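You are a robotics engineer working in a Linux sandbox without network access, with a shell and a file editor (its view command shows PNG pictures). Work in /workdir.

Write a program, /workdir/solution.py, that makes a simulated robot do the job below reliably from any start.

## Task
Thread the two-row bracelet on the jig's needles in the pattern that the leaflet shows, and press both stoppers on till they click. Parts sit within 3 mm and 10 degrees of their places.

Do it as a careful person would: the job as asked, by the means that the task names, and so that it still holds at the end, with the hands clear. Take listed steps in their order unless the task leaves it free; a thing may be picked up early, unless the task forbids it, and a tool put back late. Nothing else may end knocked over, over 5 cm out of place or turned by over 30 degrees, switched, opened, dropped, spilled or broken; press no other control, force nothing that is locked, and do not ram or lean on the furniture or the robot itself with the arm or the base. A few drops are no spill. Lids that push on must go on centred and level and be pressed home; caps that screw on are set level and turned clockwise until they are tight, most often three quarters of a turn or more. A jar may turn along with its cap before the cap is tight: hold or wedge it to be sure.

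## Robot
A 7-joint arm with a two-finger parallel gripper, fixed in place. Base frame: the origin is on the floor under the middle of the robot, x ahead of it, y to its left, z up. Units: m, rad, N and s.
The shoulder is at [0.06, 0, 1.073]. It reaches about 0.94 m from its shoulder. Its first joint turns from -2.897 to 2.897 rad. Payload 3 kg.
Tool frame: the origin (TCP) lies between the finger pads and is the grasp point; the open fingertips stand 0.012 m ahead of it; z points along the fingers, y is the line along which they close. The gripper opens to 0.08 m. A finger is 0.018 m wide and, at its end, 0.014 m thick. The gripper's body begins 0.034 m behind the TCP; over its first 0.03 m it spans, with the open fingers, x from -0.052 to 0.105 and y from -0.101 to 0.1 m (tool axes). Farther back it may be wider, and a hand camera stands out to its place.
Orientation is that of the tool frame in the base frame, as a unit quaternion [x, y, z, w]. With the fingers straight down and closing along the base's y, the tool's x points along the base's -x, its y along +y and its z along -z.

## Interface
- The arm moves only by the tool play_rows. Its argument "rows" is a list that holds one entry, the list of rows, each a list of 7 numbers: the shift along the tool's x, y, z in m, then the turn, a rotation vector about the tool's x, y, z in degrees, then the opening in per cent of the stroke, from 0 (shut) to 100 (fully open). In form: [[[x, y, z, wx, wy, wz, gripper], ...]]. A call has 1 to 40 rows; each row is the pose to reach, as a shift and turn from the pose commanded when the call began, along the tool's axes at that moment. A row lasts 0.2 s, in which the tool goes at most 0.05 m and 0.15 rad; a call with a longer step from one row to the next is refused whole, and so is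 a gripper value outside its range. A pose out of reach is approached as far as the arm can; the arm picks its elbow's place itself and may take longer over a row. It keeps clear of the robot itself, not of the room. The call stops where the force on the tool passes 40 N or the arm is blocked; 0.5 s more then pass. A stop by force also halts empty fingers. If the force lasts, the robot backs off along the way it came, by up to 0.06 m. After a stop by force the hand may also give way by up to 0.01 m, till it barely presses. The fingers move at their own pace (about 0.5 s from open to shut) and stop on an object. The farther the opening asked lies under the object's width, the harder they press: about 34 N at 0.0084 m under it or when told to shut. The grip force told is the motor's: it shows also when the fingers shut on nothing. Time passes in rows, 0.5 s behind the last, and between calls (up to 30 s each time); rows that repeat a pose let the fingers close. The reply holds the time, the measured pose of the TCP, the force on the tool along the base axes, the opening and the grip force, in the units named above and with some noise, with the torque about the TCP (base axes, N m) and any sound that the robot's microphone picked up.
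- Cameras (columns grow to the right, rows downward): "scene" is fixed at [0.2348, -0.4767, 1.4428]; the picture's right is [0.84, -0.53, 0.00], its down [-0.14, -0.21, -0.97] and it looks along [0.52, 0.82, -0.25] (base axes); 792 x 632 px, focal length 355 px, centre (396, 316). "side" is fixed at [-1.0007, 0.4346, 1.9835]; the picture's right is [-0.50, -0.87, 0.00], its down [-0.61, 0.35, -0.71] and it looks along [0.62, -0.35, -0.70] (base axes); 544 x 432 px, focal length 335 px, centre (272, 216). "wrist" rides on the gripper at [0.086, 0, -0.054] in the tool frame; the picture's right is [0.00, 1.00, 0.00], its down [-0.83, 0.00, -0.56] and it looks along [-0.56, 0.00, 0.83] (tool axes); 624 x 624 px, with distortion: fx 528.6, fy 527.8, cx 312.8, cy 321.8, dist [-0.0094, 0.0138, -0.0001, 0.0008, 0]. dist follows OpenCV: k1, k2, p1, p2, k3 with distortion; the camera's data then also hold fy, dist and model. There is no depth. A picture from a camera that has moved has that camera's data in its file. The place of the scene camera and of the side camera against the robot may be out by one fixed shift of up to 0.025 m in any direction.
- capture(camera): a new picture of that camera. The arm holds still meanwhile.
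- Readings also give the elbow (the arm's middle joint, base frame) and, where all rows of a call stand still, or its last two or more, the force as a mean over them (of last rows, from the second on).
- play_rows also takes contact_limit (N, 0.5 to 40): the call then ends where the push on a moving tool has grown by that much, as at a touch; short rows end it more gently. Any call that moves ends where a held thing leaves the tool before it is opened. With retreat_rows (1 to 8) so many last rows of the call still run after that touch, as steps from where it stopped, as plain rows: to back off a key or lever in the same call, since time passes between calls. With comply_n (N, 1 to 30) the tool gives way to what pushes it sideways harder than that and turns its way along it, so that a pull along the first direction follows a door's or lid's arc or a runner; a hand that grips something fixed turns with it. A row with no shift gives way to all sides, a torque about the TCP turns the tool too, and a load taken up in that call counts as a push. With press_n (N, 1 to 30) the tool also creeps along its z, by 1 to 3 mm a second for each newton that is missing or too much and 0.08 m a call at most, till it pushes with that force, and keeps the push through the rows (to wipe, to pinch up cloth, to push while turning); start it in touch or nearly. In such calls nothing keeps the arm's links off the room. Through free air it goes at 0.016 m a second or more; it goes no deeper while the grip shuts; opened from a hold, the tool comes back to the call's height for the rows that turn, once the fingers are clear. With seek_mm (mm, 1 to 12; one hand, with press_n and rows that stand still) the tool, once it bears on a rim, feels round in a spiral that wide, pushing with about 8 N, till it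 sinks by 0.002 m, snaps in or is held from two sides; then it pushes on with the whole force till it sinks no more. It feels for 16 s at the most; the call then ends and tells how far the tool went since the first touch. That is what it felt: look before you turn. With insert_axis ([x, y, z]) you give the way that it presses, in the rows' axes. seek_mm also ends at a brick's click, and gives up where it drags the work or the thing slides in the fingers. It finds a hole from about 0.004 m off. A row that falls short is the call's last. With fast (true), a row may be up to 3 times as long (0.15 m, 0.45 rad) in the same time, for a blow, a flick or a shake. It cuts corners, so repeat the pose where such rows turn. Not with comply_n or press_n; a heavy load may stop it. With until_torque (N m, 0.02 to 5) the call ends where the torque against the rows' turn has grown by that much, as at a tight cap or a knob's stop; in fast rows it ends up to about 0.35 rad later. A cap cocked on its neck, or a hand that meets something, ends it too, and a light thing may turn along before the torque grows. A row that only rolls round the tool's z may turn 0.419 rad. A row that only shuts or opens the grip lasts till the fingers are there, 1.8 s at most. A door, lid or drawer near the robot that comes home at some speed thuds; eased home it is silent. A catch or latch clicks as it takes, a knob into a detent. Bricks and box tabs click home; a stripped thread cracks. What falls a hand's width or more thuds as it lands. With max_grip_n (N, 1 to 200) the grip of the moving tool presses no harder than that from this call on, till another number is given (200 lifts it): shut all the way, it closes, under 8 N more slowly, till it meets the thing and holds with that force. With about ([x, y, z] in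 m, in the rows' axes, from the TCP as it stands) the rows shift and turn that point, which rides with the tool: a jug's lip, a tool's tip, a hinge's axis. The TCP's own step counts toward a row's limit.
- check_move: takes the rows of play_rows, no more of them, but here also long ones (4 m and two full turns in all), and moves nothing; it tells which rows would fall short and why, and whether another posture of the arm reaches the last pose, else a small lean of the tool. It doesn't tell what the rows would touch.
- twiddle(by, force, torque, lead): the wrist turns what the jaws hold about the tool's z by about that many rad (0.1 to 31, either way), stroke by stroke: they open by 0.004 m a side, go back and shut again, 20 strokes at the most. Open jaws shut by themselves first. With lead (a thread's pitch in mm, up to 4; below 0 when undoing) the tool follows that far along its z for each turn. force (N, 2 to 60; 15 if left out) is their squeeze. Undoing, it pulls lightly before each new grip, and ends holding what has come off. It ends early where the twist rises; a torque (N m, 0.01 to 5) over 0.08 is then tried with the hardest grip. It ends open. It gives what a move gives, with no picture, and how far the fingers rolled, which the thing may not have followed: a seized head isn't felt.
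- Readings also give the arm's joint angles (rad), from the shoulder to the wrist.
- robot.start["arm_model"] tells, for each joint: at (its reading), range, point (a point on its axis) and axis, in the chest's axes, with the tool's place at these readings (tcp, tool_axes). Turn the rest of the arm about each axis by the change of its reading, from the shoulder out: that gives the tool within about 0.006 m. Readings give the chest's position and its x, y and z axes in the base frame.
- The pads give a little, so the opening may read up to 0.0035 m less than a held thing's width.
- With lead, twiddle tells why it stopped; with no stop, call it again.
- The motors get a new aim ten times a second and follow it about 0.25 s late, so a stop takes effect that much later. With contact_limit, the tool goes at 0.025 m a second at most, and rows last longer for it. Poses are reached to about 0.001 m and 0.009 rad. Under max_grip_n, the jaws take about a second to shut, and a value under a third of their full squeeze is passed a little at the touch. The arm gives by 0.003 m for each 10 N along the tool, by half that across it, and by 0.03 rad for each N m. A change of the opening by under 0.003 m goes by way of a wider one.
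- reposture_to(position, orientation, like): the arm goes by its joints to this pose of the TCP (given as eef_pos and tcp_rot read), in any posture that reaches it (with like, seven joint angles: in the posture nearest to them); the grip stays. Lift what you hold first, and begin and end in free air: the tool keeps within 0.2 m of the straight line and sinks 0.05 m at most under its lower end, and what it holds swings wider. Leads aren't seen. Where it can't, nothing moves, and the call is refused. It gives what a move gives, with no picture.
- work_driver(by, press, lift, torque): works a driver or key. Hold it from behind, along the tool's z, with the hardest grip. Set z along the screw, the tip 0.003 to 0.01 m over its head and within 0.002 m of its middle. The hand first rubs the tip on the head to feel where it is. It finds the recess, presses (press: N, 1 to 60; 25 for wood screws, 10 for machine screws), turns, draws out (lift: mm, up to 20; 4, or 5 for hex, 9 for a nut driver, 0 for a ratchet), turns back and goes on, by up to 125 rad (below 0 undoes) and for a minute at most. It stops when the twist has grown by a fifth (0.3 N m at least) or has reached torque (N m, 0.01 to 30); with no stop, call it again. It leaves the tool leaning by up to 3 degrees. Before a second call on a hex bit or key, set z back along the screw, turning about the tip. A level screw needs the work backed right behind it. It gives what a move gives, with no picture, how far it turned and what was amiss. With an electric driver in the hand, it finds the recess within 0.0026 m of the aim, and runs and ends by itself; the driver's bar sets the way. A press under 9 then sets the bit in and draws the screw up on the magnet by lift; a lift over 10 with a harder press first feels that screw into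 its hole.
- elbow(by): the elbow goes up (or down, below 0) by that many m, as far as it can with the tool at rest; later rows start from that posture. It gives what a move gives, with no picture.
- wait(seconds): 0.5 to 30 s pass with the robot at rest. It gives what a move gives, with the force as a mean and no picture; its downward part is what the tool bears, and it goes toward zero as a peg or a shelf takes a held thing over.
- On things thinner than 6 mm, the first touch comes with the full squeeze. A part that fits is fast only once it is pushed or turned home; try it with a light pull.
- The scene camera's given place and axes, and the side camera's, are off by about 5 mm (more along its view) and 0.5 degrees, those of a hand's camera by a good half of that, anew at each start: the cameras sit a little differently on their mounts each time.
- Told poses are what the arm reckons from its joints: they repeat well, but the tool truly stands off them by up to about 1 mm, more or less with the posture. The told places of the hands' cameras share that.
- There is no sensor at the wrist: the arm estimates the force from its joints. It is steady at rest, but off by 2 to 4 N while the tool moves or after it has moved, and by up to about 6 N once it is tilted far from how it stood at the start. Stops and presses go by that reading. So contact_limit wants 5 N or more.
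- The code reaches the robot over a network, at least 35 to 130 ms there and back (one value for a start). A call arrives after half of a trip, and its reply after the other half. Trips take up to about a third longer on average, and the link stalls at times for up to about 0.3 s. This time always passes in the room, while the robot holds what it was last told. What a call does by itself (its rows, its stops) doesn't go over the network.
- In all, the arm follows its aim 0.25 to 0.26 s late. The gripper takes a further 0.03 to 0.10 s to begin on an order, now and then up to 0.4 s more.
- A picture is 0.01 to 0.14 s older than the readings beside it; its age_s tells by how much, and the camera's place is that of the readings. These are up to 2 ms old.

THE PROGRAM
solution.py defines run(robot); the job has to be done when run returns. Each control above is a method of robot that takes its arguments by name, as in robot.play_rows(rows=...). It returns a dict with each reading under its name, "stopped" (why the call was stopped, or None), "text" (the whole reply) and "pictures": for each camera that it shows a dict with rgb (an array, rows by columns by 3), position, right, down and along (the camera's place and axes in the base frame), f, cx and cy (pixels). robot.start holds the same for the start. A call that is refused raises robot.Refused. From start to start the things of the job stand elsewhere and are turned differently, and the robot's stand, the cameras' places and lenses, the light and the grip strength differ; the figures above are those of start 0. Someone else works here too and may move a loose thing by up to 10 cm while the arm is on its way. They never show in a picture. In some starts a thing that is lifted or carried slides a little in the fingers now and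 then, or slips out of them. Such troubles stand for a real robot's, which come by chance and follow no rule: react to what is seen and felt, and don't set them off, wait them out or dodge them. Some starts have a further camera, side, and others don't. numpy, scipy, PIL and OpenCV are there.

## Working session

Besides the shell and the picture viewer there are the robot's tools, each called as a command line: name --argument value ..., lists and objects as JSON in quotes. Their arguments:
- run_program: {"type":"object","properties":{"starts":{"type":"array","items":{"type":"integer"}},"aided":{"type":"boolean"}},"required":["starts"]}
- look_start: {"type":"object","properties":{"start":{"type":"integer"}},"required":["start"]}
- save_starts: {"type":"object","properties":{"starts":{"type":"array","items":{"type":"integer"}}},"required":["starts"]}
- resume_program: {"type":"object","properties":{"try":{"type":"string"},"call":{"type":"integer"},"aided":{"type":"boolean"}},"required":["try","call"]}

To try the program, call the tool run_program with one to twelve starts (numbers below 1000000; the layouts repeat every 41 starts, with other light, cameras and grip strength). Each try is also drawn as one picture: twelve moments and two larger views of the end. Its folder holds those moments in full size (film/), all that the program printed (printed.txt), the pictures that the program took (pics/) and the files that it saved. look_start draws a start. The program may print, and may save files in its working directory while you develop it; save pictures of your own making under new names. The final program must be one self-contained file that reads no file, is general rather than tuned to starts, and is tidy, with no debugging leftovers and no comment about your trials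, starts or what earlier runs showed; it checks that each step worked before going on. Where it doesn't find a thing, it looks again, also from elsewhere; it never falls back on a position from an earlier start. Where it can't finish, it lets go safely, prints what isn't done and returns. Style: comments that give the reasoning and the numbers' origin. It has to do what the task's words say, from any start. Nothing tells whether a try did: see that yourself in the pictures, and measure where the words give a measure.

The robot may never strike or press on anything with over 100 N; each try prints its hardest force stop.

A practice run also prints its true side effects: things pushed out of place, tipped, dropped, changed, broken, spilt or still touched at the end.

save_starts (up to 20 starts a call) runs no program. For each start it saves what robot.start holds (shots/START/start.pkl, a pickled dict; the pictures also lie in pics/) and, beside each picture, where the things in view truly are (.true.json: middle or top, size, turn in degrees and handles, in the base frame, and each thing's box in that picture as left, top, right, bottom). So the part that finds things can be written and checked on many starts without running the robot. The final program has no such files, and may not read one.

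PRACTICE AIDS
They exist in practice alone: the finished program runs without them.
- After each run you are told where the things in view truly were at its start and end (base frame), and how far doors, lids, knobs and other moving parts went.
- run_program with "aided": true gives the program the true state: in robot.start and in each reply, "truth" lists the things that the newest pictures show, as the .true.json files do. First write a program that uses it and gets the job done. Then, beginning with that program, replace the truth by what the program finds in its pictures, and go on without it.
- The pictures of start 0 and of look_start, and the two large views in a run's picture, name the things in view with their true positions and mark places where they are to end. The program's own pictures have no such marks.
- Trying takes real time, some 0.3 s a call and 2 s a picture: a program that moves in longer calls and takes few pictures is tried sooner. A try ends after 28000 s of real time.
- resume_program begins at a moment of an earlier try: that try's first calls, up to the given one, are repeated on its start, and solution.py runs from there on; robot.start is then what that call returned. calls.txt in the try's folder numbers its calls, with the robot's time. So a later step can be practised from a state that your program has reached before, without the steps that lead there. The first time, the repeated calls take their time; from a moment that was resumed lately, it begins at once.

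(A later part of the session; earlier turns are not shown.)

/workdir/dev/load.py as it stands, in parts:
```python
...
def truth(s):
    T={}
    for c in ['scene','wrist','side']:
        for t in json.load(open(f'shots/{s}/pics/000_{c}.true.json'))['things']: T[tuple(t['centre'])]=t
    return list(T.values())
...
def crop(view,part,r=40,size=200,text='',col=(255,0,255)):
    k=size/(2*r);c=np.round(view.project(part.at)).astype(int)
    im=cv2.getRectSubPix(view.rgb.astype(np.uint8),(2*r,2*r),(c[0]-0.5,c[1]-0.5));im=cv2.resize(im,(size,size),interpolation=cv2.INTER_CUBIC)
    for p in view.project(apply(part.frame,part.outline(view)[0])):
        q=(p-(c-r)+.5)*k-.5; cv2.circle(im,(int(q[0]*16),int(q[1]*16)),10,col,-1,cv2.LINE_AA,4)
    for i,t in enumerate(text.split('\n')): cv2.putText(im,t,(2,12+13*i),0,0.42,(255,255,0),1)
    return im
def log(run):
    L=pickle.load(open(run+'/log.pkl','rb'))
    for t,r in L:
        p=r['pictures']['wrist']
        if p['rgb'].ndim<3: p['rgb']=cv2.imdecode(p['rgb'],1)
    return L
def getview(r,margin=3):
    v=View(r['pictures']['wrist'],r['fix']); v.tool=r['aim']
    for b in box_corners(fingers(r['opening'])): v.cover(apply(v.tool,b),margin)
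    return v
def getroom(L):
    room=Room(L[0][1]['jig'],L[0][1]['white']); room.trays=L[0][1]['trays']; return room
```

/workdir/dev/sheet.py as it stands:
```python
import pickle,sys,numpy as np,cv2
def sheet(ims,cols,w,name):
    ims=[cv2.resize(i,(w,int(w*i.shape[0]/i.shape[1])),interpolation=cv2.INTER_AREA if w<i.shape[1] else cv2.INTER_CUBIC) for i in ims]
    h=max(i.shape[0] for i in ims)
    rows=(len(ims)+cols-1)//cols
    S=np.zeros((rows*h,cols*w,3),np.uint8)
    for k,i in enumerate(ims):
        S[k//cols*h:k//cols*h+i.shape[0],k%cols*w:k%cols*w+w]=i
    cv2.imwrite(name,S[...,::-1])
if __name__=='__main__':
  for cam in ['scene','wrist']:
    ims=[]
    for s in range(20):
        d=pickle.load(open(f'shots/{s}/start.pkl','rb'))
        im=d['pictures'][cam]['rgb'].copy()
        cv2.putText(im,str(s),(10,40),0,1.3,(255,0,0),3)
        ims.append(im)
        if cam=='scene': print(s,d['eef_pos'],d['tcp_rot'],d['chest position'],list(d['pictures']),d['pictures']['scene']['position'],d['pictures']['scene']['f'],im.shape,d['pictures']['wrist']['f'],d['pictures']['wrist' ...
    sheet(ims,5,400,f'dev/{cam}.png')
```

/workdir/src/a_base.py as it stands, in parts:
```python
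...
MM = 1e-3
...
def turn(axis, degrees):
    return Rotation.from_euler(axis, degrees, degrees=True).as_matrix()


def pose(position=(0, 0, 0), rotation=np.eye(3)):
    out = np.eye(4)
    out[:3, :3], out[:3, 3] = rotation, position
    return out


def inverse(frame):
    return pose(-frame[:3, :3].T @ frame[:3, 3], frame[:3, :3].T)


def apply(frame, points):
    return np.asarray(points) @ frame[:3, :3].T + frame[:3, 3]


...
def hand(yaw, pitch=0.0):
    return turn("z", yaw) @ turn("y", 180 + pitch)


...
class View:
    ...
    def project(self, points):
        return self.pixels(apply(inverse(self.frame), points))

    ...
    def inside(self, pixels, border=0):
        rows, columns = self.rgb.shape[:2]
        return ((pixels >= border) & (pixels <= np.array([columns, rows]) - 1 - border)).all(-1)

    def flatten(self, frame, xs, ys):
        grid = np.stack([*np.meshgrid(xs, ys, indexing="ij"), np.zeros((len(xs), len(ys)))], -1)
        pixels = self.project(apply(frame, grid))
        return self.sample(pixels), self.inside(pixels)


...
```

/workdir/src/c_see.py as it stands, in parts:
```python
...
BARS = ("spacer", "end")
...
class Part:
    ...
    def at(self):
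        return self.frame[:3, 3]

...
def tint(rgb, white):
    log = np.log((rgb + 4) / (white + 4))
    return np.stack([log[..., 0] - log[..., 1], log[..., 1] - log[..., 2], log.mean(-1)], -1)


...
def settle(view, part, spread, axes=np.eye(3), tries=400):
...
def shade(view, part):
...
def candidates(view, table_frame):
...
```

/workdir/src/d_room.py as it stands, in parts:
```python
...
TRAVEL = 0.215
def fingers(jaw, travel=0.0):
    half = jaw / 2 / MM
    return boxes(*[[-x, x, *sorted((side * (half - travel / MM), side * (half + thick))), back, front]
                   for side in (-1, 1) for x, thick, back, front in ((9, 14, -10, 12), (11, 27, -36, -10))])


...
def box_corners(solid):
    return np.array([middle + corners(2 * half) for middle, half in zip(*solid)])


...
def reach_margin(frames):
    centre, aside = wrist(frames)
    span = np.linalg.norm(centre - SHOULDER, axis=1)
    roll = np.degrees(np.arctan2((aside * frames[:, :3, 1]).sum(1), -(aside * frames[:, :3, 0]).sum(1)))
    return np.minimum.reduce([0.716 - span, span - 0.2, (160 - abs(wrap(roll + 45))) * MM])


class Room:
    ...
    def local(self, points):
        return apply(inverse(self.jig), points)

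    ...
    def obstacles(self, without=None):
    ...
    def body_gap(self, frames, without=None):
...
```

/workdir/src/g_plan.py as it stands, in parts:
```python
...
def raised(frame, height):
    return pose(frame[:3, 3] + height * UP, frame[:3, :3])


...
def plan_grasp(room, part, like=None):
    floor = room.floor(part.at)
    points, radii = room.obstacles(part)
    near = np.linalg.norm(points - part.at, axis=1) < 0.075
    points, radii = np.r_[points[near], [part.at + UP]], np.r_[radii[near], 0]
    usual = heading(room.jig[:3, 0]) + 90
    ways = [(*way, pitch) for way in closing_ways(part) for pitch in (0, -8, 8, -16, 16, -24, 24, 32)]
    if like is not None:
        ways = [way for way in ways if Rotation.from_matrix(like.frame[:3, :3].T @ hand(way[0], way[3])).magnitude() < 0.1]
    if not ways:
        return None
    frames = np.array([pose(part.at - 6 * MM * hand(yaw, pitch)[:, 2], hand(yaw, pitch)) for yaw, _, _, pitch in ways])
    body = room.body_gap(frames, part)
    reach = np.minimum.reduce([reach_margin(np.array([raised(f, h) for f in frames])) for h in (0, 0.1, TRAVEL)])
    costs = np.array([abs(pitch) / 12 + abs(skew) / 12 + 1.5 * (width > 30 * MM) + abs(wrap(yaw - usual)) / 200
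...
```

View /workdir/dev/a.png

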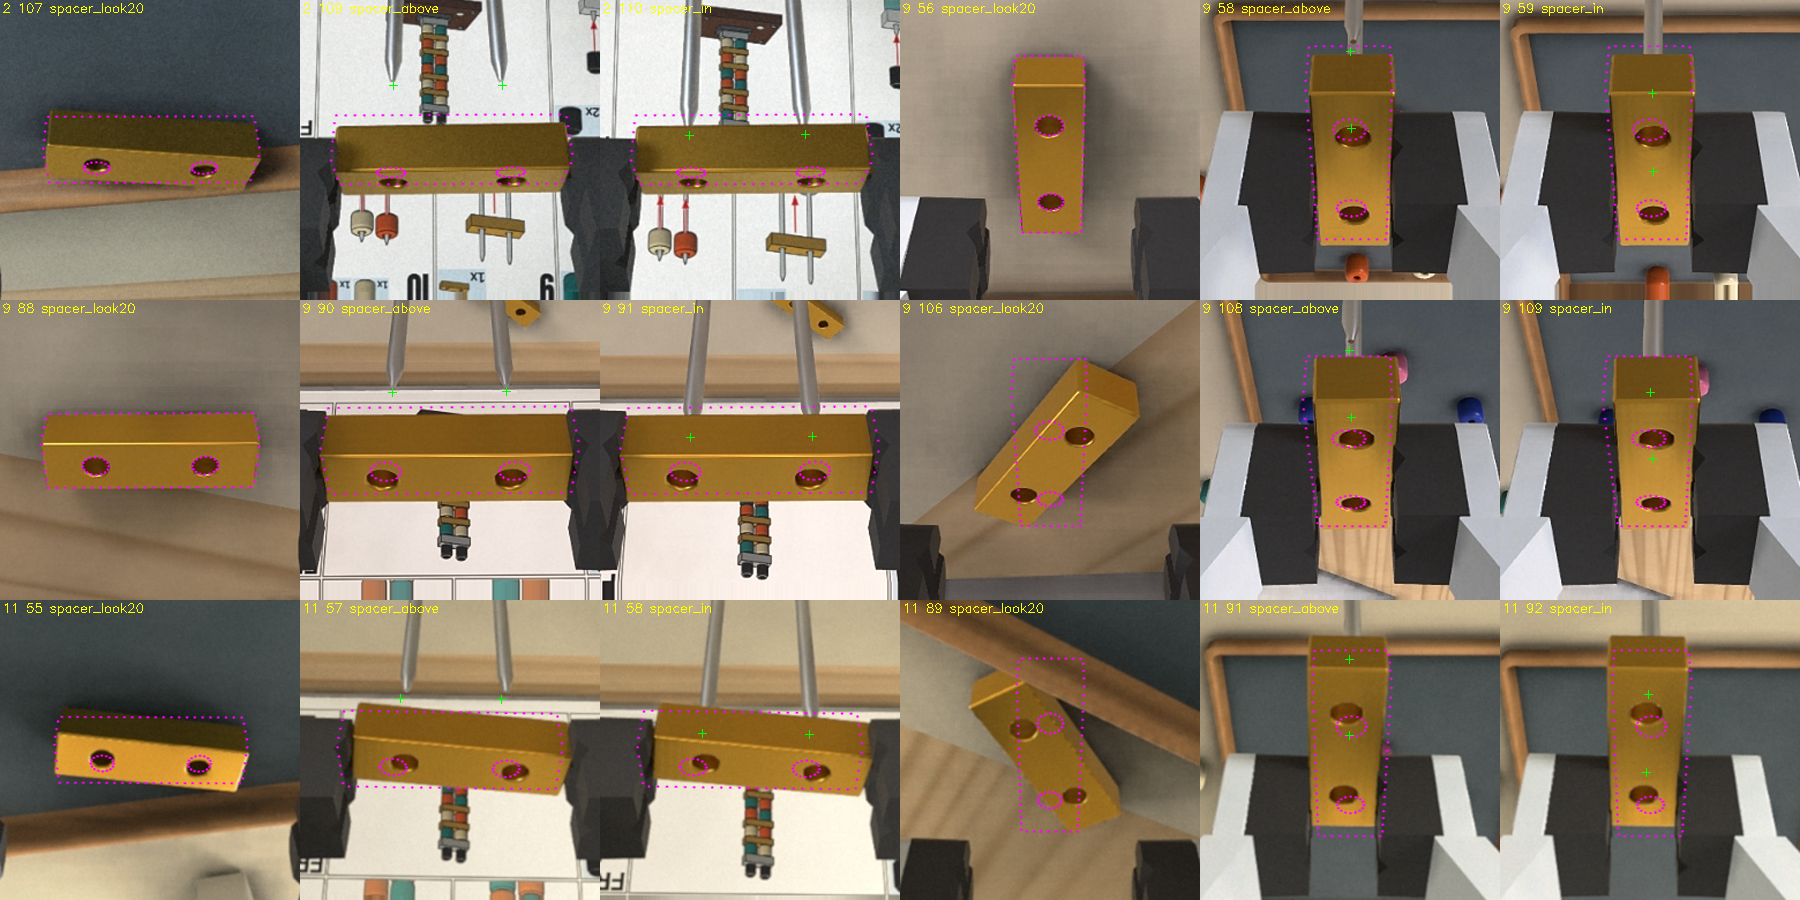

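```bash
cd /workdir && cat > dev/t.py <<'E'
exec(open('dev/load.py').read())
MOUNT=pose([0.086,0,-0.054],np.array([[0,1,0],[-0.83,0,-0.56],[-0.56,0,0.83]]).T)
for s in (4,2,9,11):
    L=log(f'runs/011_start{s}'); room=getroom(L)
    ms=[inverse(pose(r['eef_pos'],Rotation.from_quat(r['tcp_rot']).as_matrix()))@View(r['pictures']['wrist']).told for t,r in L]
    mount=pose(np.mean([m[:3,3] for m in ms],0),Rotation.from_matrix([m[:3,:3] for m in ms]).mean().as_matrix())
    st=pickle.load(open(f'shots/{s}/start.pkl','rb')); m0=inverse(pose(st['eef_pos'],Rotation.from_quat(st['tcp_rot']).as_matrix()))@View(st['pictures']['wrist']).told
    print('==',s,mount[:3,3]*1e3,m0[:3,3]*1e3,Rotation.from_matrix(mount[:3,:3]).as_rotvec(degrees=True),Rotation.from_matrix(m0[:3,:3]).as_rotvec(degrees=True))
    T=[View(r['pictures']['wrist']).told@inverse(m0) for t,r in L]
    print('eef-told',np.std([(np.array(r['eef_pos'])-x[:3,3]) for (t,r),x in zip(L,T)],0)*1e3,'aim-told',np.std([(r['aim'][:3,3]-x[:3,3]) for (t,r),x in zip(L,T)],0)*1e3, np.std([Rotation.from_matrix(r['aim'][:3,:3].T@x[:3,:3]).as_rotvec(degrees=True) for (t,r),x in zip(L,T)],0))
    for i,(t,r) in enumerate(L):
        k=t.split('_')[0]
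        if not t.endswith('above') or k not in BARS: continue
        held=r['held']; out=[]
        # triangulate
        P=L[i-1][1]['aim']@held
        est=[]
        for j in (i-3,i-2,i-1):
            v=getview(L[j][1],1); p=Part(k,P.copy()); settle(v,p,[.002,.002,0,0,0,0.3]); settle(v,p,[.001,.001,0,0,0,0.03]); est.append((v.frame[:3,3],p.at.copy()))
        (e0,a0),(e1,a1)=est[:2]
        d0=(a0-e0)/(a0-e0)[2]; d1=(a1-e1)/(a1-e1)[2]
        dz=np.linalg.lstsq((d0-d1)[:2,None],(a1-a0)[:2],rcond=None)[0][0]
        res=[]
        for j in (i-1,i):
            v=getview(L[j][1],0)
            for sp in ([.0015,.0005,0,0,0,0.05],[.0015,.0005,.0015,0,0.03,0.05]):
                p=settle(v,Part(k,T[j]@held),sp,T[j][:3,:3]); p=settle(v,p,np.array(sp)/2,T[j][:3,:3]); res.append((inverse(T[j])@p.frame)[:3,3]-held[:3,3])
                if j==i: res.append(T[j][:3,:3].T@(p.at-room.jig[:3,3])*[1,1,0])
        ok=abs(L[i+1][1]['eef_pos'][2]-0.902)<0.006
        print(i,k[:3],'ok ' if ok else 'BAD','tri dz %5.2f'%(dz*1e3),'shut',res[0][0].round(5)*1e3,res[1][[0,2]]*1e3,'above',res[2][0].round(5)*1e3,res[4][[0,2]]*1e3,'mis fixed',res[3][:2]*1e3,'free',res[5][:2]*1e3)
E
python dev/t.py
```

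```text
== 4 [ 86.24  -0.09 -54.62] [ 86.1   0.1 -54.8] [-26.79 -26.78  87.01] [-26.83 -26.8   87.  ]
eef-told [0.18 0.19 0.19] aim-told [0.42 0.31 0.37] [0.12 0.1  0.14]
21 end ok  tri dz -2.28 shut -0.6 [-1.4   0.55] above -0.75 [-1.15  0.3 ] mis fixed [-0.76 -0.98] free [-1.17 -0.98]
39 spa ok  tri dz -0.37 shut -0.76 [-1.1   0.23] above -1.0 [-1.55  0.39] mis fixed [-0.33  0.85] free [-0.88  0.84]
57 spa ok  tri dz -0.22 shut -0.02 [-1.16  0.76] above -0.38 [-2.34  1.45] mis fixed [-0.52  0.49] free [-2.48  0.58]
87 spa ok  tri dz -0.60 shut -0.27 [-0.09 -0.08] above 0.02 [-0.93  0.64] mis fixed [1.24 1.08] free [0.29 1.12]
106 spa ok  tri dz -0.81 shut 1.0 [ 1.06 -0.02] above 0.7699999999999999 [ 0.87 -0.11] mis fixed [0.22 1.29] free [0.31 1.29]
125 end BAD tri dz -0.96 shut 0.5599999999999999 [-0.05  0.36] above 0.46 [-0.06  0.3 ] mis fixed [1.38 1.48] free [0.86 1.5 ]
== 2 [ 86.32   0.11 -54.79] [ 86.6   -0.21 -54.6 ] [-26.83 -26.83  87.14] [-26.82 -26.75  87.21]
eef-told [0.35 0.26 0.19] aim-told [0.52 0.6  0.71] [0.15 0.13 0.13]
21 end ok  tri dz -0.52 shut 0.92 [0.23 0.47] above 0.92 [0.91 0.01] mis fixed [0.65 0.3 ] free [0.64 0.29]
41 spa ok  tri dz -0.81 shut 0.83 [-0.15  0.65] above 2.59 [-1.04  2.59] mis fixed [1.18 0.42] free [-2.46  0.51]
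59 spa ok  tri dz -0.08 shut 0.01 [-1.53  1.05] above -0.060000000000000005 [-1.41  0.9 ] mis fixed [-0.82  0.35] free [-2.17  0.37]
91 spa ok  tri dz -0.50 shut 1.85 [1.06 0.55] above 2.25 [0.82 1.05] mis fixed [ 0.96 -0.33] free [-0.46 -0.14]
109 spa BAD tri dz -0.11 shut -0.32 [-1.78  1.01] above -0.36000000000000004 [-2.33  1.42] mis fixed [-51.97   0.32] free [-53.93   0.35]
127 end BAD tri dz -0.45 shut -1.17 [-1.21  0.01] above -1.33 [-0.21 -0.7 ] mis fixed [-3.38  0.73] free [-2.26  0.69]
== 9 [ 86.33   0.03 -54.62] [ 86.1   0.2 -54.6] [-26.83 -26.78  87.1 ] [-26.85 -26.81  87.16]
eef-told [0.21 0.27 0.23] aim-told [0.62 0.57 0.47] [0.12 0.13 0.18]
22 end ok  tri dz -0.14 shut -0.55 [-0.18 -0.36] above -0.66 [ 0.39 -0.79] mis fixed [-0.68 -0.1 ] free [ 0.37 -0.2 ]
40 spa ok  tri dz -1.49 shut 1.83 [0.18 1.17] above 1.76 [-1.15  2.14] mis fixed [1.85 1.08] free [-1.06  1.13]
58 spa BAD tri dz -0.31 shut -1.02 [-1.45  0.25] above -1.09 [-1.97  0.58] mis fixed [-1.51 -0.39] free [-2.38 -0.32]
90 spa BAD tri dz -0.02 shut -1.8 [-2.3   0.32] above -1.84 [-1.31 -0.39] mis fixed [-1.47 -0.3 ] free [-0.94 -0.33]
108 spa BAD tri dz -0.80 shut -0.05 [-3.01  2.1 ] above -0.15 [-2.19  1.53] mis fixed [-26.59   0.35] free [-28.64   0.3 ]
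== 11 [ 85.44  -0.04 -53.73] [ 85.4    0.21 -54.  ] [-26.8  -26.85  87.02] [-26.83 -26.96  86.98]
eef-told [0.33 0.24 0.24] aim-told [0.63 0.64 0.63] [0.14 0.17 0.17]
20 end BAD tri dz  1.57 shut 1.52 [0.43 0.89] above 1.51 [0.99 0.41] mis fixed [ 2.94 -0.6 ] free [ 2.42 -0.61]
39 spa ok  tri dz  3.78 shut -0.13999999999999999 [ 0.97 -0.9 ] above -0.18000000000000002 [-1.86  1.3 ] mis fixed [-25.45  -0.12] free [-27.13  -0.09]
57 spa BAD tri dz  1.45 shut -1.08 [-1.   -0.07] above -0.98 [-1.67  0.52] mis fixed [0.2  1.73] free [-0.49  1.7 ]
91 spa BAD tri dz -1.43 shut 1.76 [ 2.51 -0.78] above 1.64 [0.95 0.46] mis fixed [ 2.75 -0.21] free [ 2.07 -0.18]
114 spa BAD tri dz  0.95 shut -2.67 [-1.41 -0.9 ] above -2.56 [-1.7  -0.59] mis fixed [-2.16  0.31] free [-1.3   0.29]
135 end BAD tri dz -1.71 shut -0.88 [-1.33  0.25] above -1.07 [-2.05  0.68] mis fixed [-0.98  1.22] free [-1.96  1.15]
```

```bash
cd /workdir && awk '/^FETCH/{p=($2=="stopper")} p' runs/011_start4/trace.txt | grep -v '^new' | cut -c1-150 | sed -n '1,36p'; for s in 2 11; do echo == $s;  awk '/^FETCH/{p=($2=="stopper")} p' runs/011_start$s/trace.txt | grep -v -e '^  look' | awk '/^  play/{ if ($0 !~ /None $/) print; next} 1'| cut -c1-170 | head -30; done; python - <<'E'
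exec(open('dev/load.py').read())
z=[]
for run in sorted(glob.glob('runs/00[79]_start*')+glob.glob('runs/011*')):
    L=pickle.load(open(run+'/log.pkl','rb'))
    if 'jig' in L[0][1]: z.append(L[0][1]['jig'][2,3]*1e3-740)
print(np.array(z),np.mean(z))
E
```

```text
FETCH stopper [ -77.59 -441.55    7.  ] yaw=0 pitch=0 skew=0 w=14 aside=0.0 lift=0 slack=6.0 gap=16.9 body=38 reach=74 cost=0.0
  play 18 [665.   39.9 823.9] [-0.2  0.4 -0.3] [-0.04 -0.11  0.03] [0.3, 0.7, 0.6] 0.0255 438.6 None 
  look 128 stopper_look70
seen True [ -78.47 -442.1     7.  ] 0.98 0.0
plan yaw=0 pitch=0 skew=0 w=14 aside=0.0 lift=0 slack=6.0 gap=17.5 body=47 reach=74 cost=0.0
  play 2 [664.8  38.9 773.9] [-0.1  0.7 -0.6] [0.   0.   0.03] [0.9, 0.3, 0.7] 0.0255 440.1 None 
  look 129 stopper_look20
seen True [ -77.81 -443.12    7.  ] 0.98 0.0
plan yaw=0 pitch=0 skew=0 w=14 aside=0.0 lift=0 slack=6.0 gap=18.5 body=47 reach=74 cost=0.0
  play 1 [666.   38.6 771.9] [-0.4 -0.  -0.2] [0.   0.   0.03] [-1.0, -0.9, 0.4] 0.0255 441.4 None 
  play 4 [666.   38.6 753.9] [-0.5  0.4 -0. ] [0.   0.   0.03] [-1.1, -0.3, 2.3] 0.0255 442.8 None 
  play 1 [666.   38.6 753.9] [-0.6  0.3 -0.1] [0.   0.   0.03] [-1.2, 0.2, 2.5] 0.0133 443.7 None 
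  look 130 stopper_shut
held shut [0.  0.  6.8] [0.01 0.69 0.  ] [ 0. -0.  0.] 0.89 0.0
held shut [0.  0.  6.8] [-0.36  0.67  0.25] [0.  0.3 0. ] 0.88 0.0
  play 19 [398.8 412.8 933.9] [-0.7  0.4 -0.2] [-0.11  0.04 -0.06] [-0.3, 0.4, 0.7] 0.0133 448.3 None 
  look 131 stopper_above
held above [0.  0.  6.8] [ 0.01  0.34 -0.  ] [0. 0. 0.] 0.95 0.0
held above [0.  0.  6.8] [-1.48  0.54  0.99] [0.  0.4 0. ] 0.95 0.0
marks [ 0.05 -0.27 -0.  ]
  play 4 [398.8 412.8 918.9] [-0.  -0.1 -0.5] [-0.11  0.04 -0.06] [3.1, -0.3, 2.2] 0.0133 449.7 None 
  play 1 [398.8 412.8 917.9] [ 0.3  0.3 -0.6] [ 0.04  0.11 -0.16] [4.4, 0.6, 3.0] 0.0133 450.5 None 
  play 1 [398.8 412.8 916.9] [-0.1  0.2 -1. ] [-0.11  0.04 -0.06] [3.8, -1.6, 3.1] 0.0133 451.2 None 
  play 1 [398.8 412.8 915.9] [-0.2  0.1 -1.8] [-0.11  0.04 -0.06] [3.1, -1.7, 4.6] 0.0133 452.0 None 
  play 1 [398.8 412.8 914.9] [-0.1  0.2 -2.7] [ 0.04  0.11 -0.16] [2.9, 0.9, 7.5] 0.0133 452.7 None 
  play 1 [398.8 412.8 913.9] [ 0.8  0.  -2.5] [ 0.04  0.11 -0.06] [0.8, -5.0, 15.2] 0.0133 453.4 None snap
  look 132 stopper_in
  play 1 [399.3 412.2 916.4] [0. 0. 0.] [-0.15 -0.06 -0.  ] [-0.4, -0.8, 1.4] 0.0231 455.3 None 
  play 15 [397.  396.5 987.5] [1.4 0.9 5.3] [-0.22  0.34  0.14] [-1.1, 0.7, 0.2] 0.0602 458.8 None 
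  look 133 stopper_front
placed stopper -0.6 0.92 [-0.04 -0.16 -1.34]
FETCH stopper [ -67.32 -252.96   11.  ] yaw=0 pitch=0 skew=0 w=14 aside=0.0 lift=0 slack=6.0 gap=14.1 body=42 reach=91 cost=0.0
  play 18 [538.2 179.9 827.9] [ 0.6  0.6 -0.1] [0.15 0.06 0.03] [-0.7, 2.0, 1.7] 0.0262 463.6 None 
  look 134 stopper_look70
seen True [ -68.48 -253.3    11.  ] 0.94 0.0
plan yaw=0 pitch=0 skew=0 w=14 aside=0.0 lift=0 slack=6.0 gap=13.0 body=51 reach=91 cost=0.0
== 2
FETCH stopper [ -70.08 -317.54   11.  ] yaw=0 pitch=0 skew=0 w=14 aside=0.0 lift=0 slack=6.0 gap=7.4 body=42 reach=91 cost=0.0
seen True [ -70.9  -318.48   11.  ] 0.92 0.0
plan yaw=0 pitch=0 skew=0 w=14 aside=0.0 lift=0 slack=6.0 gap=6.6 body=51 reach=91 cost=0.0
seen True [ -70.88 -318.81   11.  ] 0.95 0.0
plan yaw=0 pitch=0 skew=0 w=14 aside=0.0 lift=0 slack=6.0 gap=6.6 body=51 reach=91 cost=0.0
held shut [0.  0.  6.8] [-3.61 -0.04  0.  ] [-0. -0.  0.] 0.46 0.0
held shut [0.  0.  6.8] [ 1.19 -0.06 -2.45] [-0.  -0.3  0. ] 0.89 0.0
held above [0.  0.  6.8] [-3.55 -0.04  0.  ] [-0. -0.  0.] 0.49 0.0
held above [0.  0.  6.8] [ 0.94 -0.17 -2.3 ] [-0.  -3.4  0. ] 0.95 0.0
marks [ 0.24  0.26 -0.  ]
  play 1 [347.9 462.5 911.4] [ 0.4 -0.7 -3. ] [0.26 0.02 0.  ] [2.5, -2.0, 18.1] 0.0133 481.1 None snap
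placed stopper 0.5 0.92 [-0.05 -0.16 -1.44]
new spacer [ 0.14 -0.02  0.  ] 0.84 0.92
== 11
FETCH stopper [ -34.62 -199.99   11.  ] yaw=0 pitch=0 skew=0 w=14 aside=0.0 lift=0 slack=6.0 gap=31.4 body=42 reach=108 cost=0.0
seen True [ -35.36 -198.67   11.  ] 0.94 0.0
plan yaw=0 pitch=0 skew=0 w=14 aside=0.0 lift=0 slack=6.0 gap=30.8 body=51 reach=108 cost=0.0
seen True [ -35.5  -198.77   11.  ] 0.96 0.0
plan yaw=0 pitch=0 skew=0 w=14 aside=0.0 lift=0 slack=6.0 gap=30.7 body=51 reach=108 cost=0.0
held shut [0.  0.  6.8] [-2.05  0.85 -0.  ] [-0. -0.  0.] 0.72 0.0
held shut [0.  0.  6.8] [ 0.44  0.58 -1.87] [-0.   0.5  0. ] 0.89 0.0
held above [0.  0.  6.8] [-2.36  0.35  0.  ] [-0.  0. -0.] 0.92 0.0
held above [0.  0.  6.8] [-0.14  0.55 -1.54] [-0.   0.6 -0. ] 0.92 0.0
marks [ 0.19  0.26 -0.  ]
  play 1 [574.5 151.8 913.1] [-0.8  0.7 -2.9] [-0.16 -0.   -0.19] [-4.1, 0.4, 15.0] 0.0131 528.0 None snap
placed stopper -0.1 0.91 [-0.07 -0.17 -1.47]
FETCH stopper [  83.24 -444.26    7.  ] yaw=-140 pitch=-16 skew=0 w=14 aside=0.0 lift=0 slack=6.0 gap=27.1 body=22 reach=82 cost=2.2
seen True [  82.36 -444.04    7.  ] 0.98 0.0
plan yaw=-140 pitch=-16 skew=0 w=14 aside=0.0 lift=0 slack=6.0 gap=26.5 body=23 reach=82 cost=2.2
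new stopper [ 0.08 -0.44  0.01] 0.46 0.0
seen True [  82.42 -443.68    7.  ] 0.98 0.0
new spacer [0.03 0.   0.02] 0.88 0.93
new spacer [0.03 0.   0.02] 0.66 0.82
new spacer [0.03 0.   0.02] 0.9 0.94
new spacer [0.03 0.   0.02] 0.88 0.94
new spacer [0.03 0.   0.02] 0.64 0.82
new spacer [0.03 0.   0.02] 0.88 0.93
new spacer [0.03 0.   0.02] 0.87 0.94
new spacer [0.03 0.   0.02] 0.65 0.75
new spacer [0.03 0.   0.02] 0.88 0.94
[-0.03 -0.28 -0.86 -0.34 -0.04  0.74  1.25  0.69 -1.37 -0.27 -0.67  0.12 -0.71  1.29  0.58  0.1  -0.24] -0.0022443887692468385
```

```bash
cd /workdir && cat > dev/t.py <<'E'
exec(open('dev/load.py').read())
ims=[]
for s in (2,11,4):
    L=log(f'runs/011_start{s}'); room=getroom(L)
    idx=[i for i,(t,r) in enumerate(L) if t=='stopper_shut'][0]
    held=L[idx][1]['held']; P=L[idx][1]['aim']@held
    for i in (idx-1,idx,idx+1):
        t,r=L[i]; v=getview(r); v.rgb=255*(v.rgb/255)**0.55
        ims.append(crop(v,Part('stopper',P if i<=idx else r['aim']@held),70,300,f'{s} {i} {t}'))
L=log('runs/011_start2'); room=getroom(L)
at=np.array([0.594,0.383,0.747]); print(room.local(at))
for i,(t,r) in enumerate(L):
    if t.startswith('sur'):
        v=getview(r,10)
        if v.inside(v.project(at),20) and len(ims)<18:
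            p=Part('stopper',pose(at)); settle(v,p,[.002,.002,0,0,0,0]); 
            c=[(c[0],round(c[4],2)) for c in candidates(v,room.jig) if np.hypot(*(room.local(at)[:2]-c[1:3]))<0.025]
            ims.append(crop(v,p,50,300,f'{i} {t} {p.support:.2f}\n{tint(shade(v,p),room.white)}')); print(i,c)
sheet(ims,6,300,'dev/a.png')
E
python dev/t.py; grep -n stopper runs/011_start2/trace.txt | head
```

```text
[ 0.12 -0.22  0.01]
13 [(False, np.float32(0.75)), (True, np.float32(0.48))]
14 [(False, np.float32(0.88))]
15 [(False, np.float32(0.78))]
136 [(False, np.float32(0.88))]
137 [(False, np.float32(0.9))]
141 [(False, np.float32(0.68))]
142 [(False, np.float32(0.82))]
143 [(False, np.float32(0.56))]
146 [(False, np.float32(0.75)), (True, np.float32(0.48))]
42:new stopper [ 0.12 -0.22  0.01] 0.98 0.0
43:new stopper [-0.07 -0.32  0.01] 0.68 0.0
451:new stopper [ 0.11 -0.22  0.01] 0.5 0.0
553:FETCH stopper [ -70.08 -317.54   11.  ] yaw=0 pitch=0 skew=0 w=14 aside=0.0 lift=0 slack=6.0 gap=7.4 body=42 reach=91 cost=0.0
555:  look 130 stopper_look70
559:  look 131 stopper_look20
565:  look 132 stopper_shut
569:  look 133 stopper_above
582:  look 134 stopper_in
585:  look 135 stopper_front
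```

View /workdir/dev/a.png

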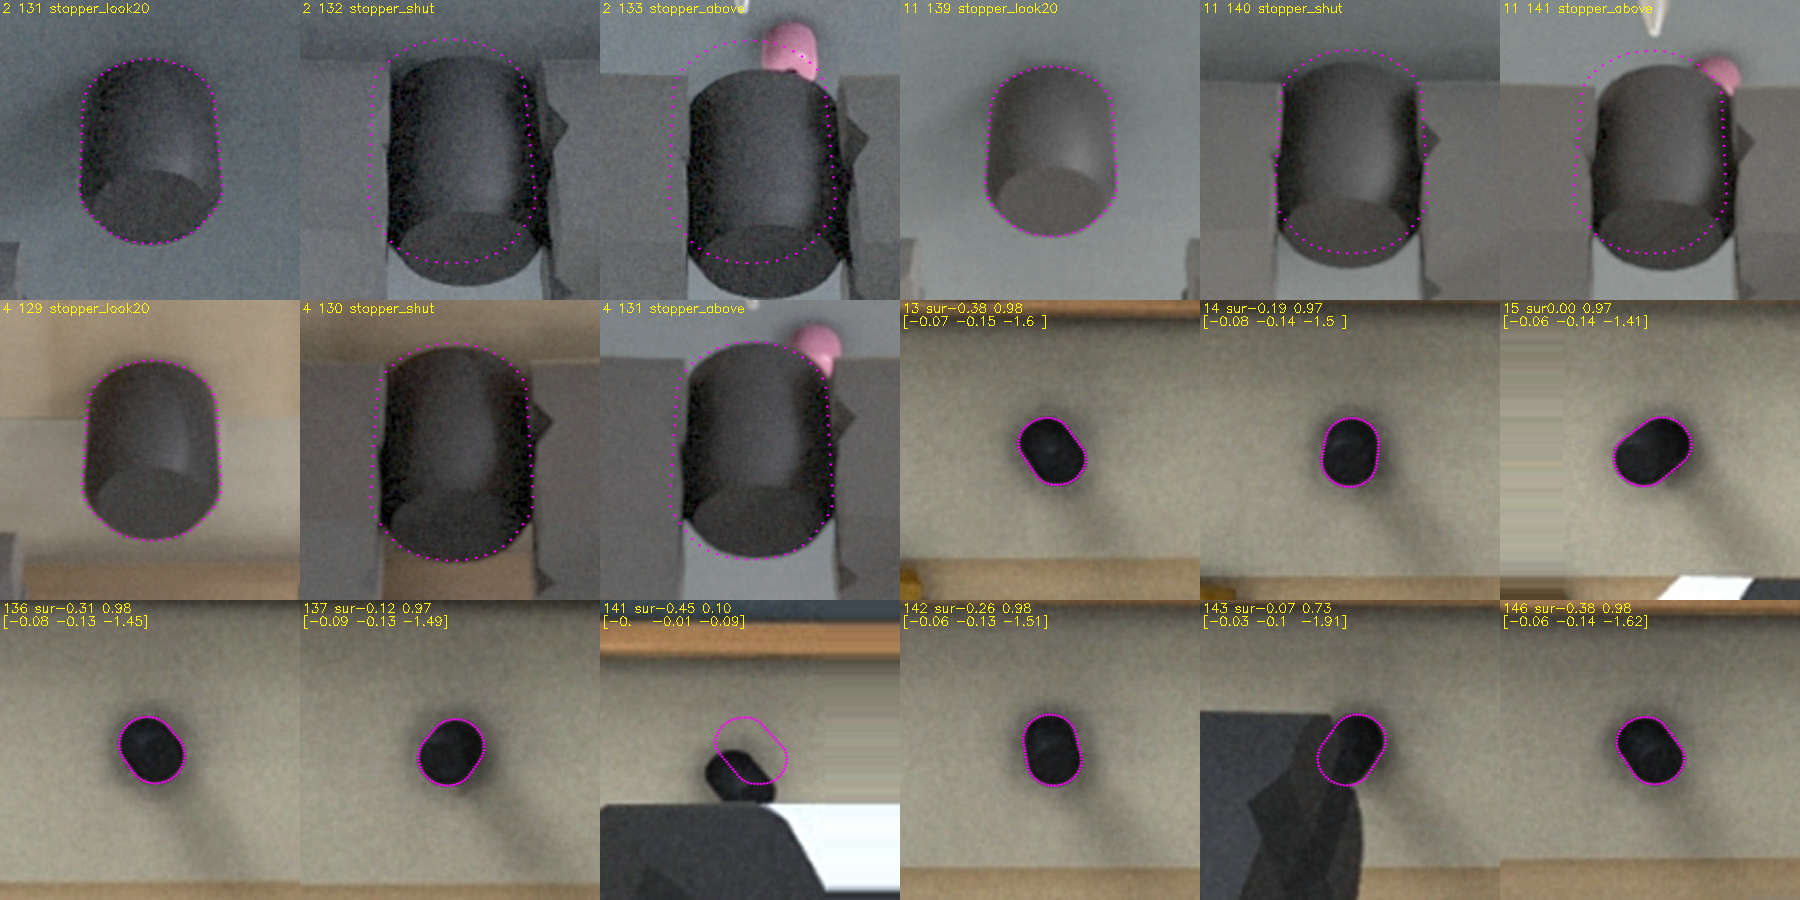

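```bash
cd /workdir && cat > dev/t.py <<'E'
exec(open('dev/load.py').read())
for s in (4,2,9,11):
    L=log(f'runs/011_start{s}'); room=getroom(L)
    ms=[inverse(pose(r['eef_pos'],Rotation.from_quat(r['tcp_rot']).as_matrix()))@View(r['pictures']['wrist']).told for t,r in L]
    mount=pose(np.median([m[:3,3] for m in ms],0),Rotation.from_matrix([m[:3,:3] for m in ms]).mean().as_matrix())
    T=[View(r['pictures']['wrist']).told@inverse(mount) for t,r in L]
    E={}
    for i in range(1,len(L)):
        k=L[i][0].split('_')[-1]
        if k in('look20','shut','in','above') and not L[i][1]['stopped']:
            d=inverse(inverse(L[i-1][1]['aim'])@L[i][1]['aim'])@(inverse(T[i-1])@T[i])
            if np.linalg.norm(d[:3,3])<0.004: E.setdefault(k,[]).append([*d[:3,3]*1e3,*Rotation.from_matrix(d[:3,:3]).as_rotvec(degrees=True)])
    for k,a in E.items(): print(s,k,len(a),np.mean(a,0),np.std(a,0))
    big=[(i,L[i][0],round(float(np.linalg.norm(m[:3,3]-mount[:3,3])*1e3),1)) for i,m in enumerate(ms) if np.linalg.norm(m[:3,3]-mount[:3,3])>0.001]; print(big)
print(L[5][1]['text']); print({k:v for k,v in L[5][1]['pictures']['wrist'].items() if k!='rgb'})
E
python dev/t.py; grep -h 'stopped in' runs/011_start9/trace.txt | head -2
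```

```text
4 look20 20 [-0.07 -0.02 -0.08  0.01 -0.01  0.01] [0.38 0.47 0.65 0.03 0.06 0.16]
4 shut 20 [ 0.14  0.    0.02 -0.01  0.01 -0.02] [0.39 0.38 0.58 0.03 0.04 0.11]
4 above 20 [ 0.11 -0.13 -0.11 -0.02 -0.01 -0.07] [0.45 0.82 0.59 0.15 0.15 0.17]
4 in 20 [ 0.02 -0.14  0.25 -0.01 -0.01  0.04] [0.39 0.37 0.51 0.08 0.04 0.17]
[]
2 look20 21 [-0.07 -0.04  0.16  0.   -0.01  0.03] [0.35 0.45 0.47 0.05 0.04 0.1 ]
2 shut 19 [-0.02  0.08 -0.15 -0.   -0.01 -0.03] [0.39 0.43 0.3  0.06 0.03 0.1 ]
2 above 19 [-0.01  0.01  0.23  0.07 -0.04  0.02] [0.78 0.57 0.64 0.15 0.17 0.19]
2 in 19 [ 0.05 -0.29 -0.14 -0.01 -0.   -0.04] [0.54 0.46 0.44 0.05 0.04 0.15]
[]
9 look20 16 [-0.07  0.1  -0.09 -0.   -0.01 -0.  ] [0.39 0.37 0.44 0.03 0.03 0.11]
9 shut 15 [-0.09 -0.18 -0.11  0.01  0.01  0.02] [0.32 0.35 0.43 0.03 0.02 0.18]
9 above 15 [-0.11 -0.3   0.15  0.05 -0.03 -0.02] [0.65 0.76 0.64 0.15 0.1  0.21]
9 in 15 [ 0.3  -0.11  0.04 -0.06  0.03 -0.06] [0.56 0.37 0.4  0.11 0.07 0.15]
[(81, 'orange_look70', 1.7)]
11 look20 23 [ 0.05  0.06 -0.01  0.    0.01 -0.01] [0.47 0.44 0.44 0.1  0.07 0.1 ]
11 shut 19 [-0.11 -0.08 -0.13 -0.01  0.   -0.01] [0.44 0.43 0.32 0.04 0.03 0.12]
11 above 19 [ 0.58 -0.05  0.22 -0.04  0.07  0.07] [0.76 0.75 0.71 0.1  0.17 0.27]
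11 in 19 [-0.58  0.16  0.14  0.   -0.05  0.  ] [0.65 0.75 0.49 0.13 0.12 0.21]
[]
taken
{'position': array([0.53, 0.07, 1.  ]), 'right': array([-0.82,  0.58, -0.  ]), 'down': array([0.48, 0.68, 0.56]), 'along': array([ 0.33,  0.46, -0.83]), 'f': 528.6, 'cx': 312.8, 'cy': 321.8, 'fy': 527.8, 'dist': array([-0.01,  0.01, -0.  ,  0.  ,  0.  ]), 'model': 'radial', 'age_s': 0.087}
  play 9 [ 505.9 -206.   900.6] [ -1.1  -0.1 -23.7] [ 0.26 -0.02  0.28] [0.0, -1.0, 1.4] 0.0115 208.5 stopped in row 5: the force on the tool changed by as much as was asked; the commanded pose now lies on the row's line, as far along as the tool got 
  play 9 [ 513.  -199.   900.6] [ -0.1   0.4 -32.7] [ 0.26 -0.02 -0.19] [2.1, -1.5, 3.0] 0.0156 237.2 stopped in row 3: the force on the tool changed by as much as was asked; the commanded pose now lies on the row's line, as far along as the tool got 
```

```bash
cd /workdir && sed -i 's/for pitch in (0, -8, 8, -16, 16, -24, 24, 32)\]/for pitch in (0, -8, 8, -16, 16, -24, 24, 32, 40)]/' src/g_plan.py && cat > dev/plans.py <<'E'
exec(open('dev/load.py').read())
rooms=pickle.load(open('dev/rooms.pkl','rb')); ims=[]
thr=float(sys.argv[1])
for s,(jig,white,trays,parts) in rooms.items():
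    room=Room(jig,white); room.trays=trays; room.parts=[Part(k,f) for k,f in parts]; room.stack=0.1
    for p in room.parts:
        if p.kind in('blue','pink'): continue
        g=plan_grasp(room,p)
        if g is None or g.cost>thr:
            print(s,p.kind,room.local(p.at)*1e3,g and g.info)
            L=pickle.load(open(glob.glob(f'runs/00[79]_start{s}')[0]+'/log.pkl','rb'))
            V=[View(r['pictures']['wrist'],L[-1][1]['fix']) for t,r in L if t.startswith('sur')]
            v=min(V,key=lambda v:np.linalg.norm(v.project(p.at)-[312,260]))
            t=np.arange(0.075,-0.075,-0.0005); F=pose(p.at,jig[:3,:3])
            im=np.clip(v.flatten(F,t,t)[0],0,255).astype(np.uint8)
            def px(q): return ((0.075-apply(inverse(F),q)[...,1::-1])/0.0005).astype(np.int32)
            for q in px(room.obstacles(p)[0]): cv2.circle(im,q,1,(0,255,0),-1)
            if g:
                for b in box_corners(fingers(g.jaw))[[0,2]]: cv2.polylines(im,[cv2.convexHull(px(apply(g.frame,b[1::2])))],True,(255,0,255))
            cv2.putText(im,f'{s} {p.kind} {g and round(g.cost,1)}',(3,15),0,0.5,(255,0,0),1); ims.append(im)
sheet(ims,6,300,'dev/a.png')
E
time python dev/plans.py 5
```

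```text
0 end [  76.1  -184.38    9.  ] yaw=80 pitch=0 skew=0 w=14 aside=0.0 lift=4 slack=6.0 gap=0.8 body=25 reach=29 cost=7.3
0 cream [158.17 314.8    7.5 ] None
2 spacer [  60.17 -262.25    8.  ] yaw=-100 pitch=-16 skew=8 w=39 aside=0.0 lift=0 slack=6.0 gap=0.8 body=26 reach=120 cost=8.5
5 cream [10.62 72.62  7.5 ] yaw=-1 pitch=40 skew=0 w=18 aside=-3.0 lift=0 slack=6.0 gap=1.7 body=11 reach=110 cost=8.6
5 teal [103.62 403.1    7.5 ] yaw=129 pitch=40 skew=0 w=18 aside=-3.0 lift=0 slack=6.0 gap=12.3 body=8 reach=9 cost=9.6
9 spacer [ 161.62 -364.3     4.  ] yaw=-149 pitch=-16 skew=20 w=12 aside=6.8 lift=0 slack=6.0 gap=32.2 body=16 reach=57 cost=5.3
9 orange [15.11 74.27  7.5 ] yaw=0 pitch=40 skew=0 w=18 aside=-3.0 lift=0 slack=6.0 gap=3.6 body=13 reach=153 cost=6.3
11 spacer [  63.72 -243.97    8.  ] yaw=83 pitch=0 skew=0 w=39 aside=6.0 lift=0 slack=6.0 gap=1.7 body=39 reach=22 cost=5.5
11 spacer [  20.23 -428.89    4.  ] yaw=-152 pitch=0 skew=-30 w=12 aside=9.0 lift=0 slack=4.0 gap=1.7 body=32 reach=81 cost=6.6
11 teal [-88.3  380.97  11.5 ] yaw=0 pitch=0 skew=0 w=18 aside=0.0 lift=4 slack=6.0 gap=0.8 body=35 reach=121 cost=5.9
13 orange [-3.08 78.3   7.5 ] yaw=-165 pitch=-8 skew=0 w=18 aside=-3.0 lift=0 slack=6.0 gap=4.8 body=9 reach=10 cost=6.3
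15 spacer [-67.68  -0.25   4.  ] yaw=-98 pitch=-16 skew=0 w=39 aside=3.0 lift=0 slack=6.0 gap=10.8 body=17 reach=44 cost=5.0
16 spacer [  80.57 -421.51    4.  ] yaw=-166 pitch=-16 skew=8 w=39 aside=3.0 lift=0 slack=6.0 gap=5.1 body=12 reach=52 cost=7.4
16 orange [-89.81 190.95  11.5 ] yaw=0 pitch=0 skew=0 w=18 aside=0.0 lift=4 slack=6.0 gap=0.8 body=31 reach=148 cost=5.9
16 cream [109.8  419.44   7.5 ] yaw=-70 pitch=-24 skew=0 w=18 aside=1.5 lift=0 slack=6.0 gap=20.0 body=10 reach=17 cost=5.8
19 spacer [  55.91 -367.54    8.  ] None
23 end [  98.58 -444.16    5.  ] yaw=-150 pitch=-16 skew=30 w=14 aside=4.5 lift=0 slack=6.0 gap=48.6 body=8 reach=71 cost=8.6
3 spacer [-56.03 -19.25   4.  ] None
real	0m51.066s
user	0m46.381s
sys	0m4.824s
```

View /workdir/dev/a.png

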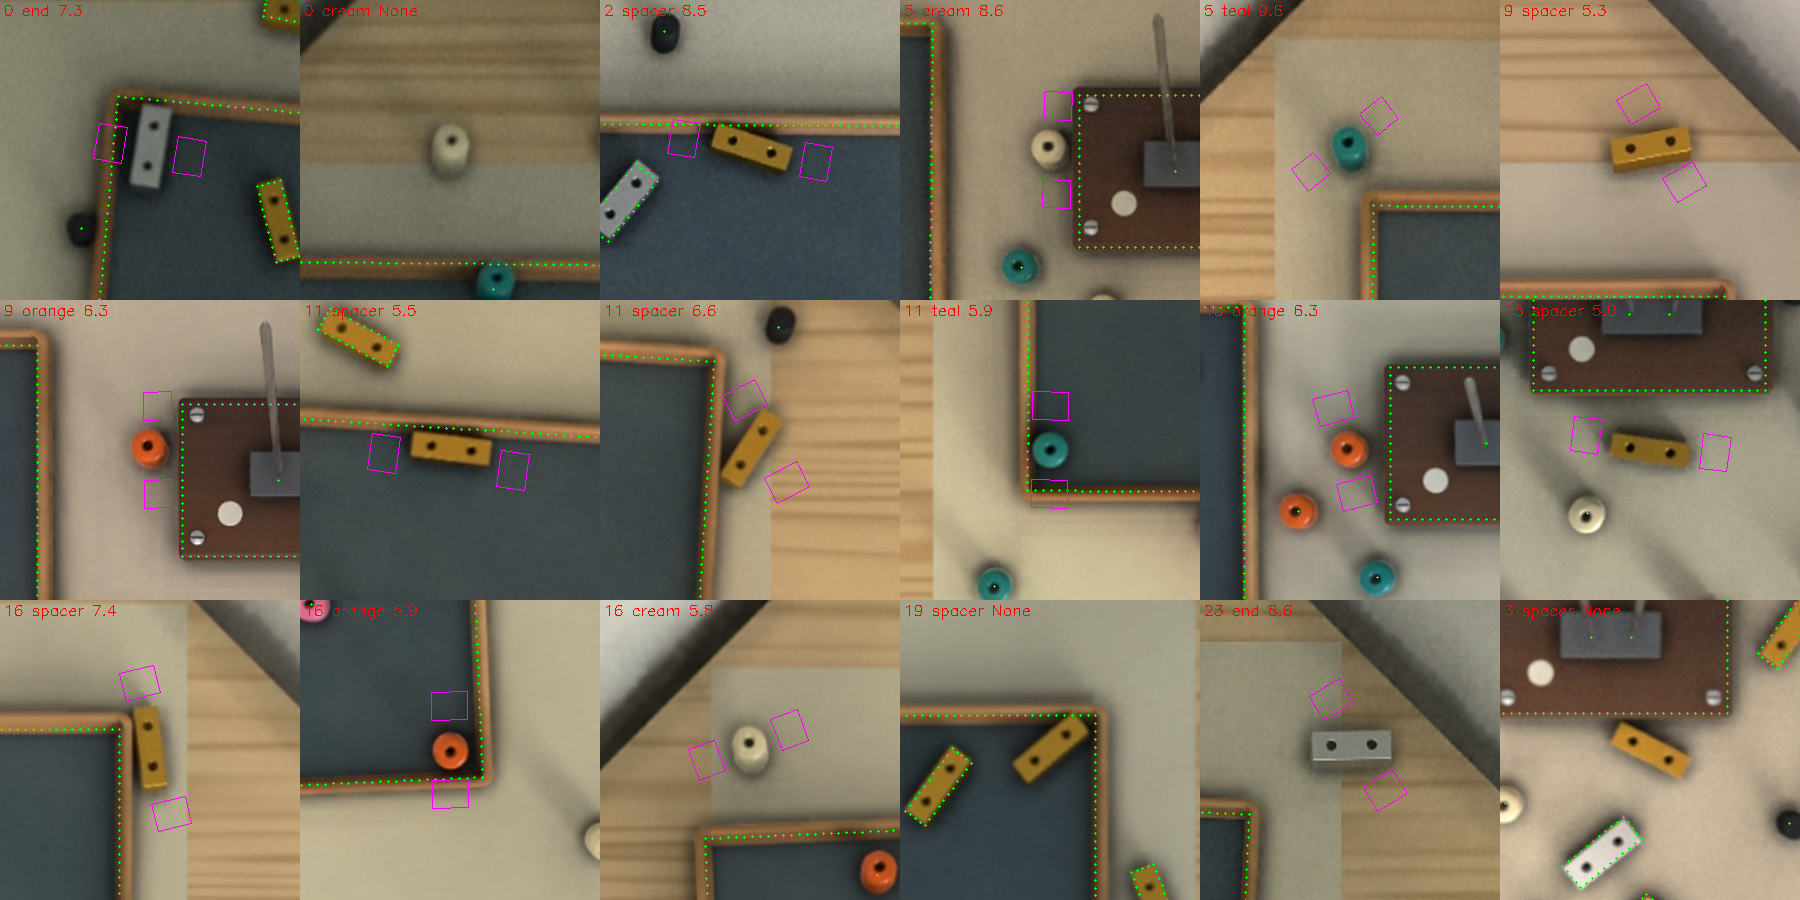

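```bash
cd /workdir && cat > dev/t.py <<'E'
exec(open('dev/load.py').read())
rooms=pickle.load(open('dev/rooms.pkl','rb'))
jig,white,trays,parts=rooms[0]
room=Room(jig,white); room.trays=trays; room.parts=[Part(k,f) for k,f in parts]; room.stack=0.1
p=min(room.parts,key=lambda p:np.linalg.norm(room.local(p.at)-[.158,.315,0]))
for pitch,roll in ((-24,0),(24,0),(32,0),(40,0),(-16,15),(-16,-15),(24,15),(24,-15),(0,25),(0,-25)):
    F=np.array([pose(p.at-6*MM*(hand(y,pitch)@turn('x',roll))[:,2],hand(y,pitch)@turn('x',roll)) for y in range(0,360,5)])
    b=room.body_gap(F,p); r=np.minimum.reduce([reach_margin(np.array([raised(f,h) for f in F])) for h in (0,.1,TRAVEL)])
    m=np.minimum(b,r); i=m.argmax(); print(pitch,roll,i*5,b[i]*1e3,r[i]*1e3)
for s in range(28):
    T=truth(s)
    far=max((np.hypot(t['centre'][0]-0.06,t['centre'][1]),t['name']) for t in T if 'bar' in t['name'] or 'stopper' in t['name'])
    print(s,round(far[0],3),far[1][:6],end=' | ')
E
python dev/t.py
```

```text
-24 0 75 -5.083855049115525 -8.482777646682592
24 0 255 11.640472873160482 -8.482777646682592
32 0 265 2.5679492151503056 4.031363734386062
40 0 215 -2.454036445752519 -3.28118894068985
-16 15 120 6.337029969660133 -13.147420110361296
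-16 -15 30 4.751320571117969 -13.12895569474437
24 15 220 6.000478677284194 -0.9054563329119469
24 -15 280 5.080991439265114 -1.490430619109362
0 25 170 -2.7554011921184522 -6.796582088050784
0 -25 350 -2.755401192118463 -6.796582088050784
0 0.76 spacer | 1 0.8 orange | 2 0.837 teal b | 3 0.791 teal b | 4 0.774 orange | 5 0.871 teal b | 6 0.816 cream  | 7 0.754 end ba | 8 0.841 teal b | 9 0.797 teal b | 10 0.727 teal b | 11 0.832 teal b | 12 0.712 orange | 13 0.658 end ba | 14 0.755 orange | 15 0.671 spacer | 16 0.843 cream  | 17 0.813 orange | 18 0.795 cream  | 19 0.798 cream  | 20 0.798 teal b | 21 0.681 teal b | 22 0.81 orange | 23 0.775 cream  | 24 0.841 cream  | 25 0.85 cream  | 26 0.816 orange | 27 0.821 teal b | 
```

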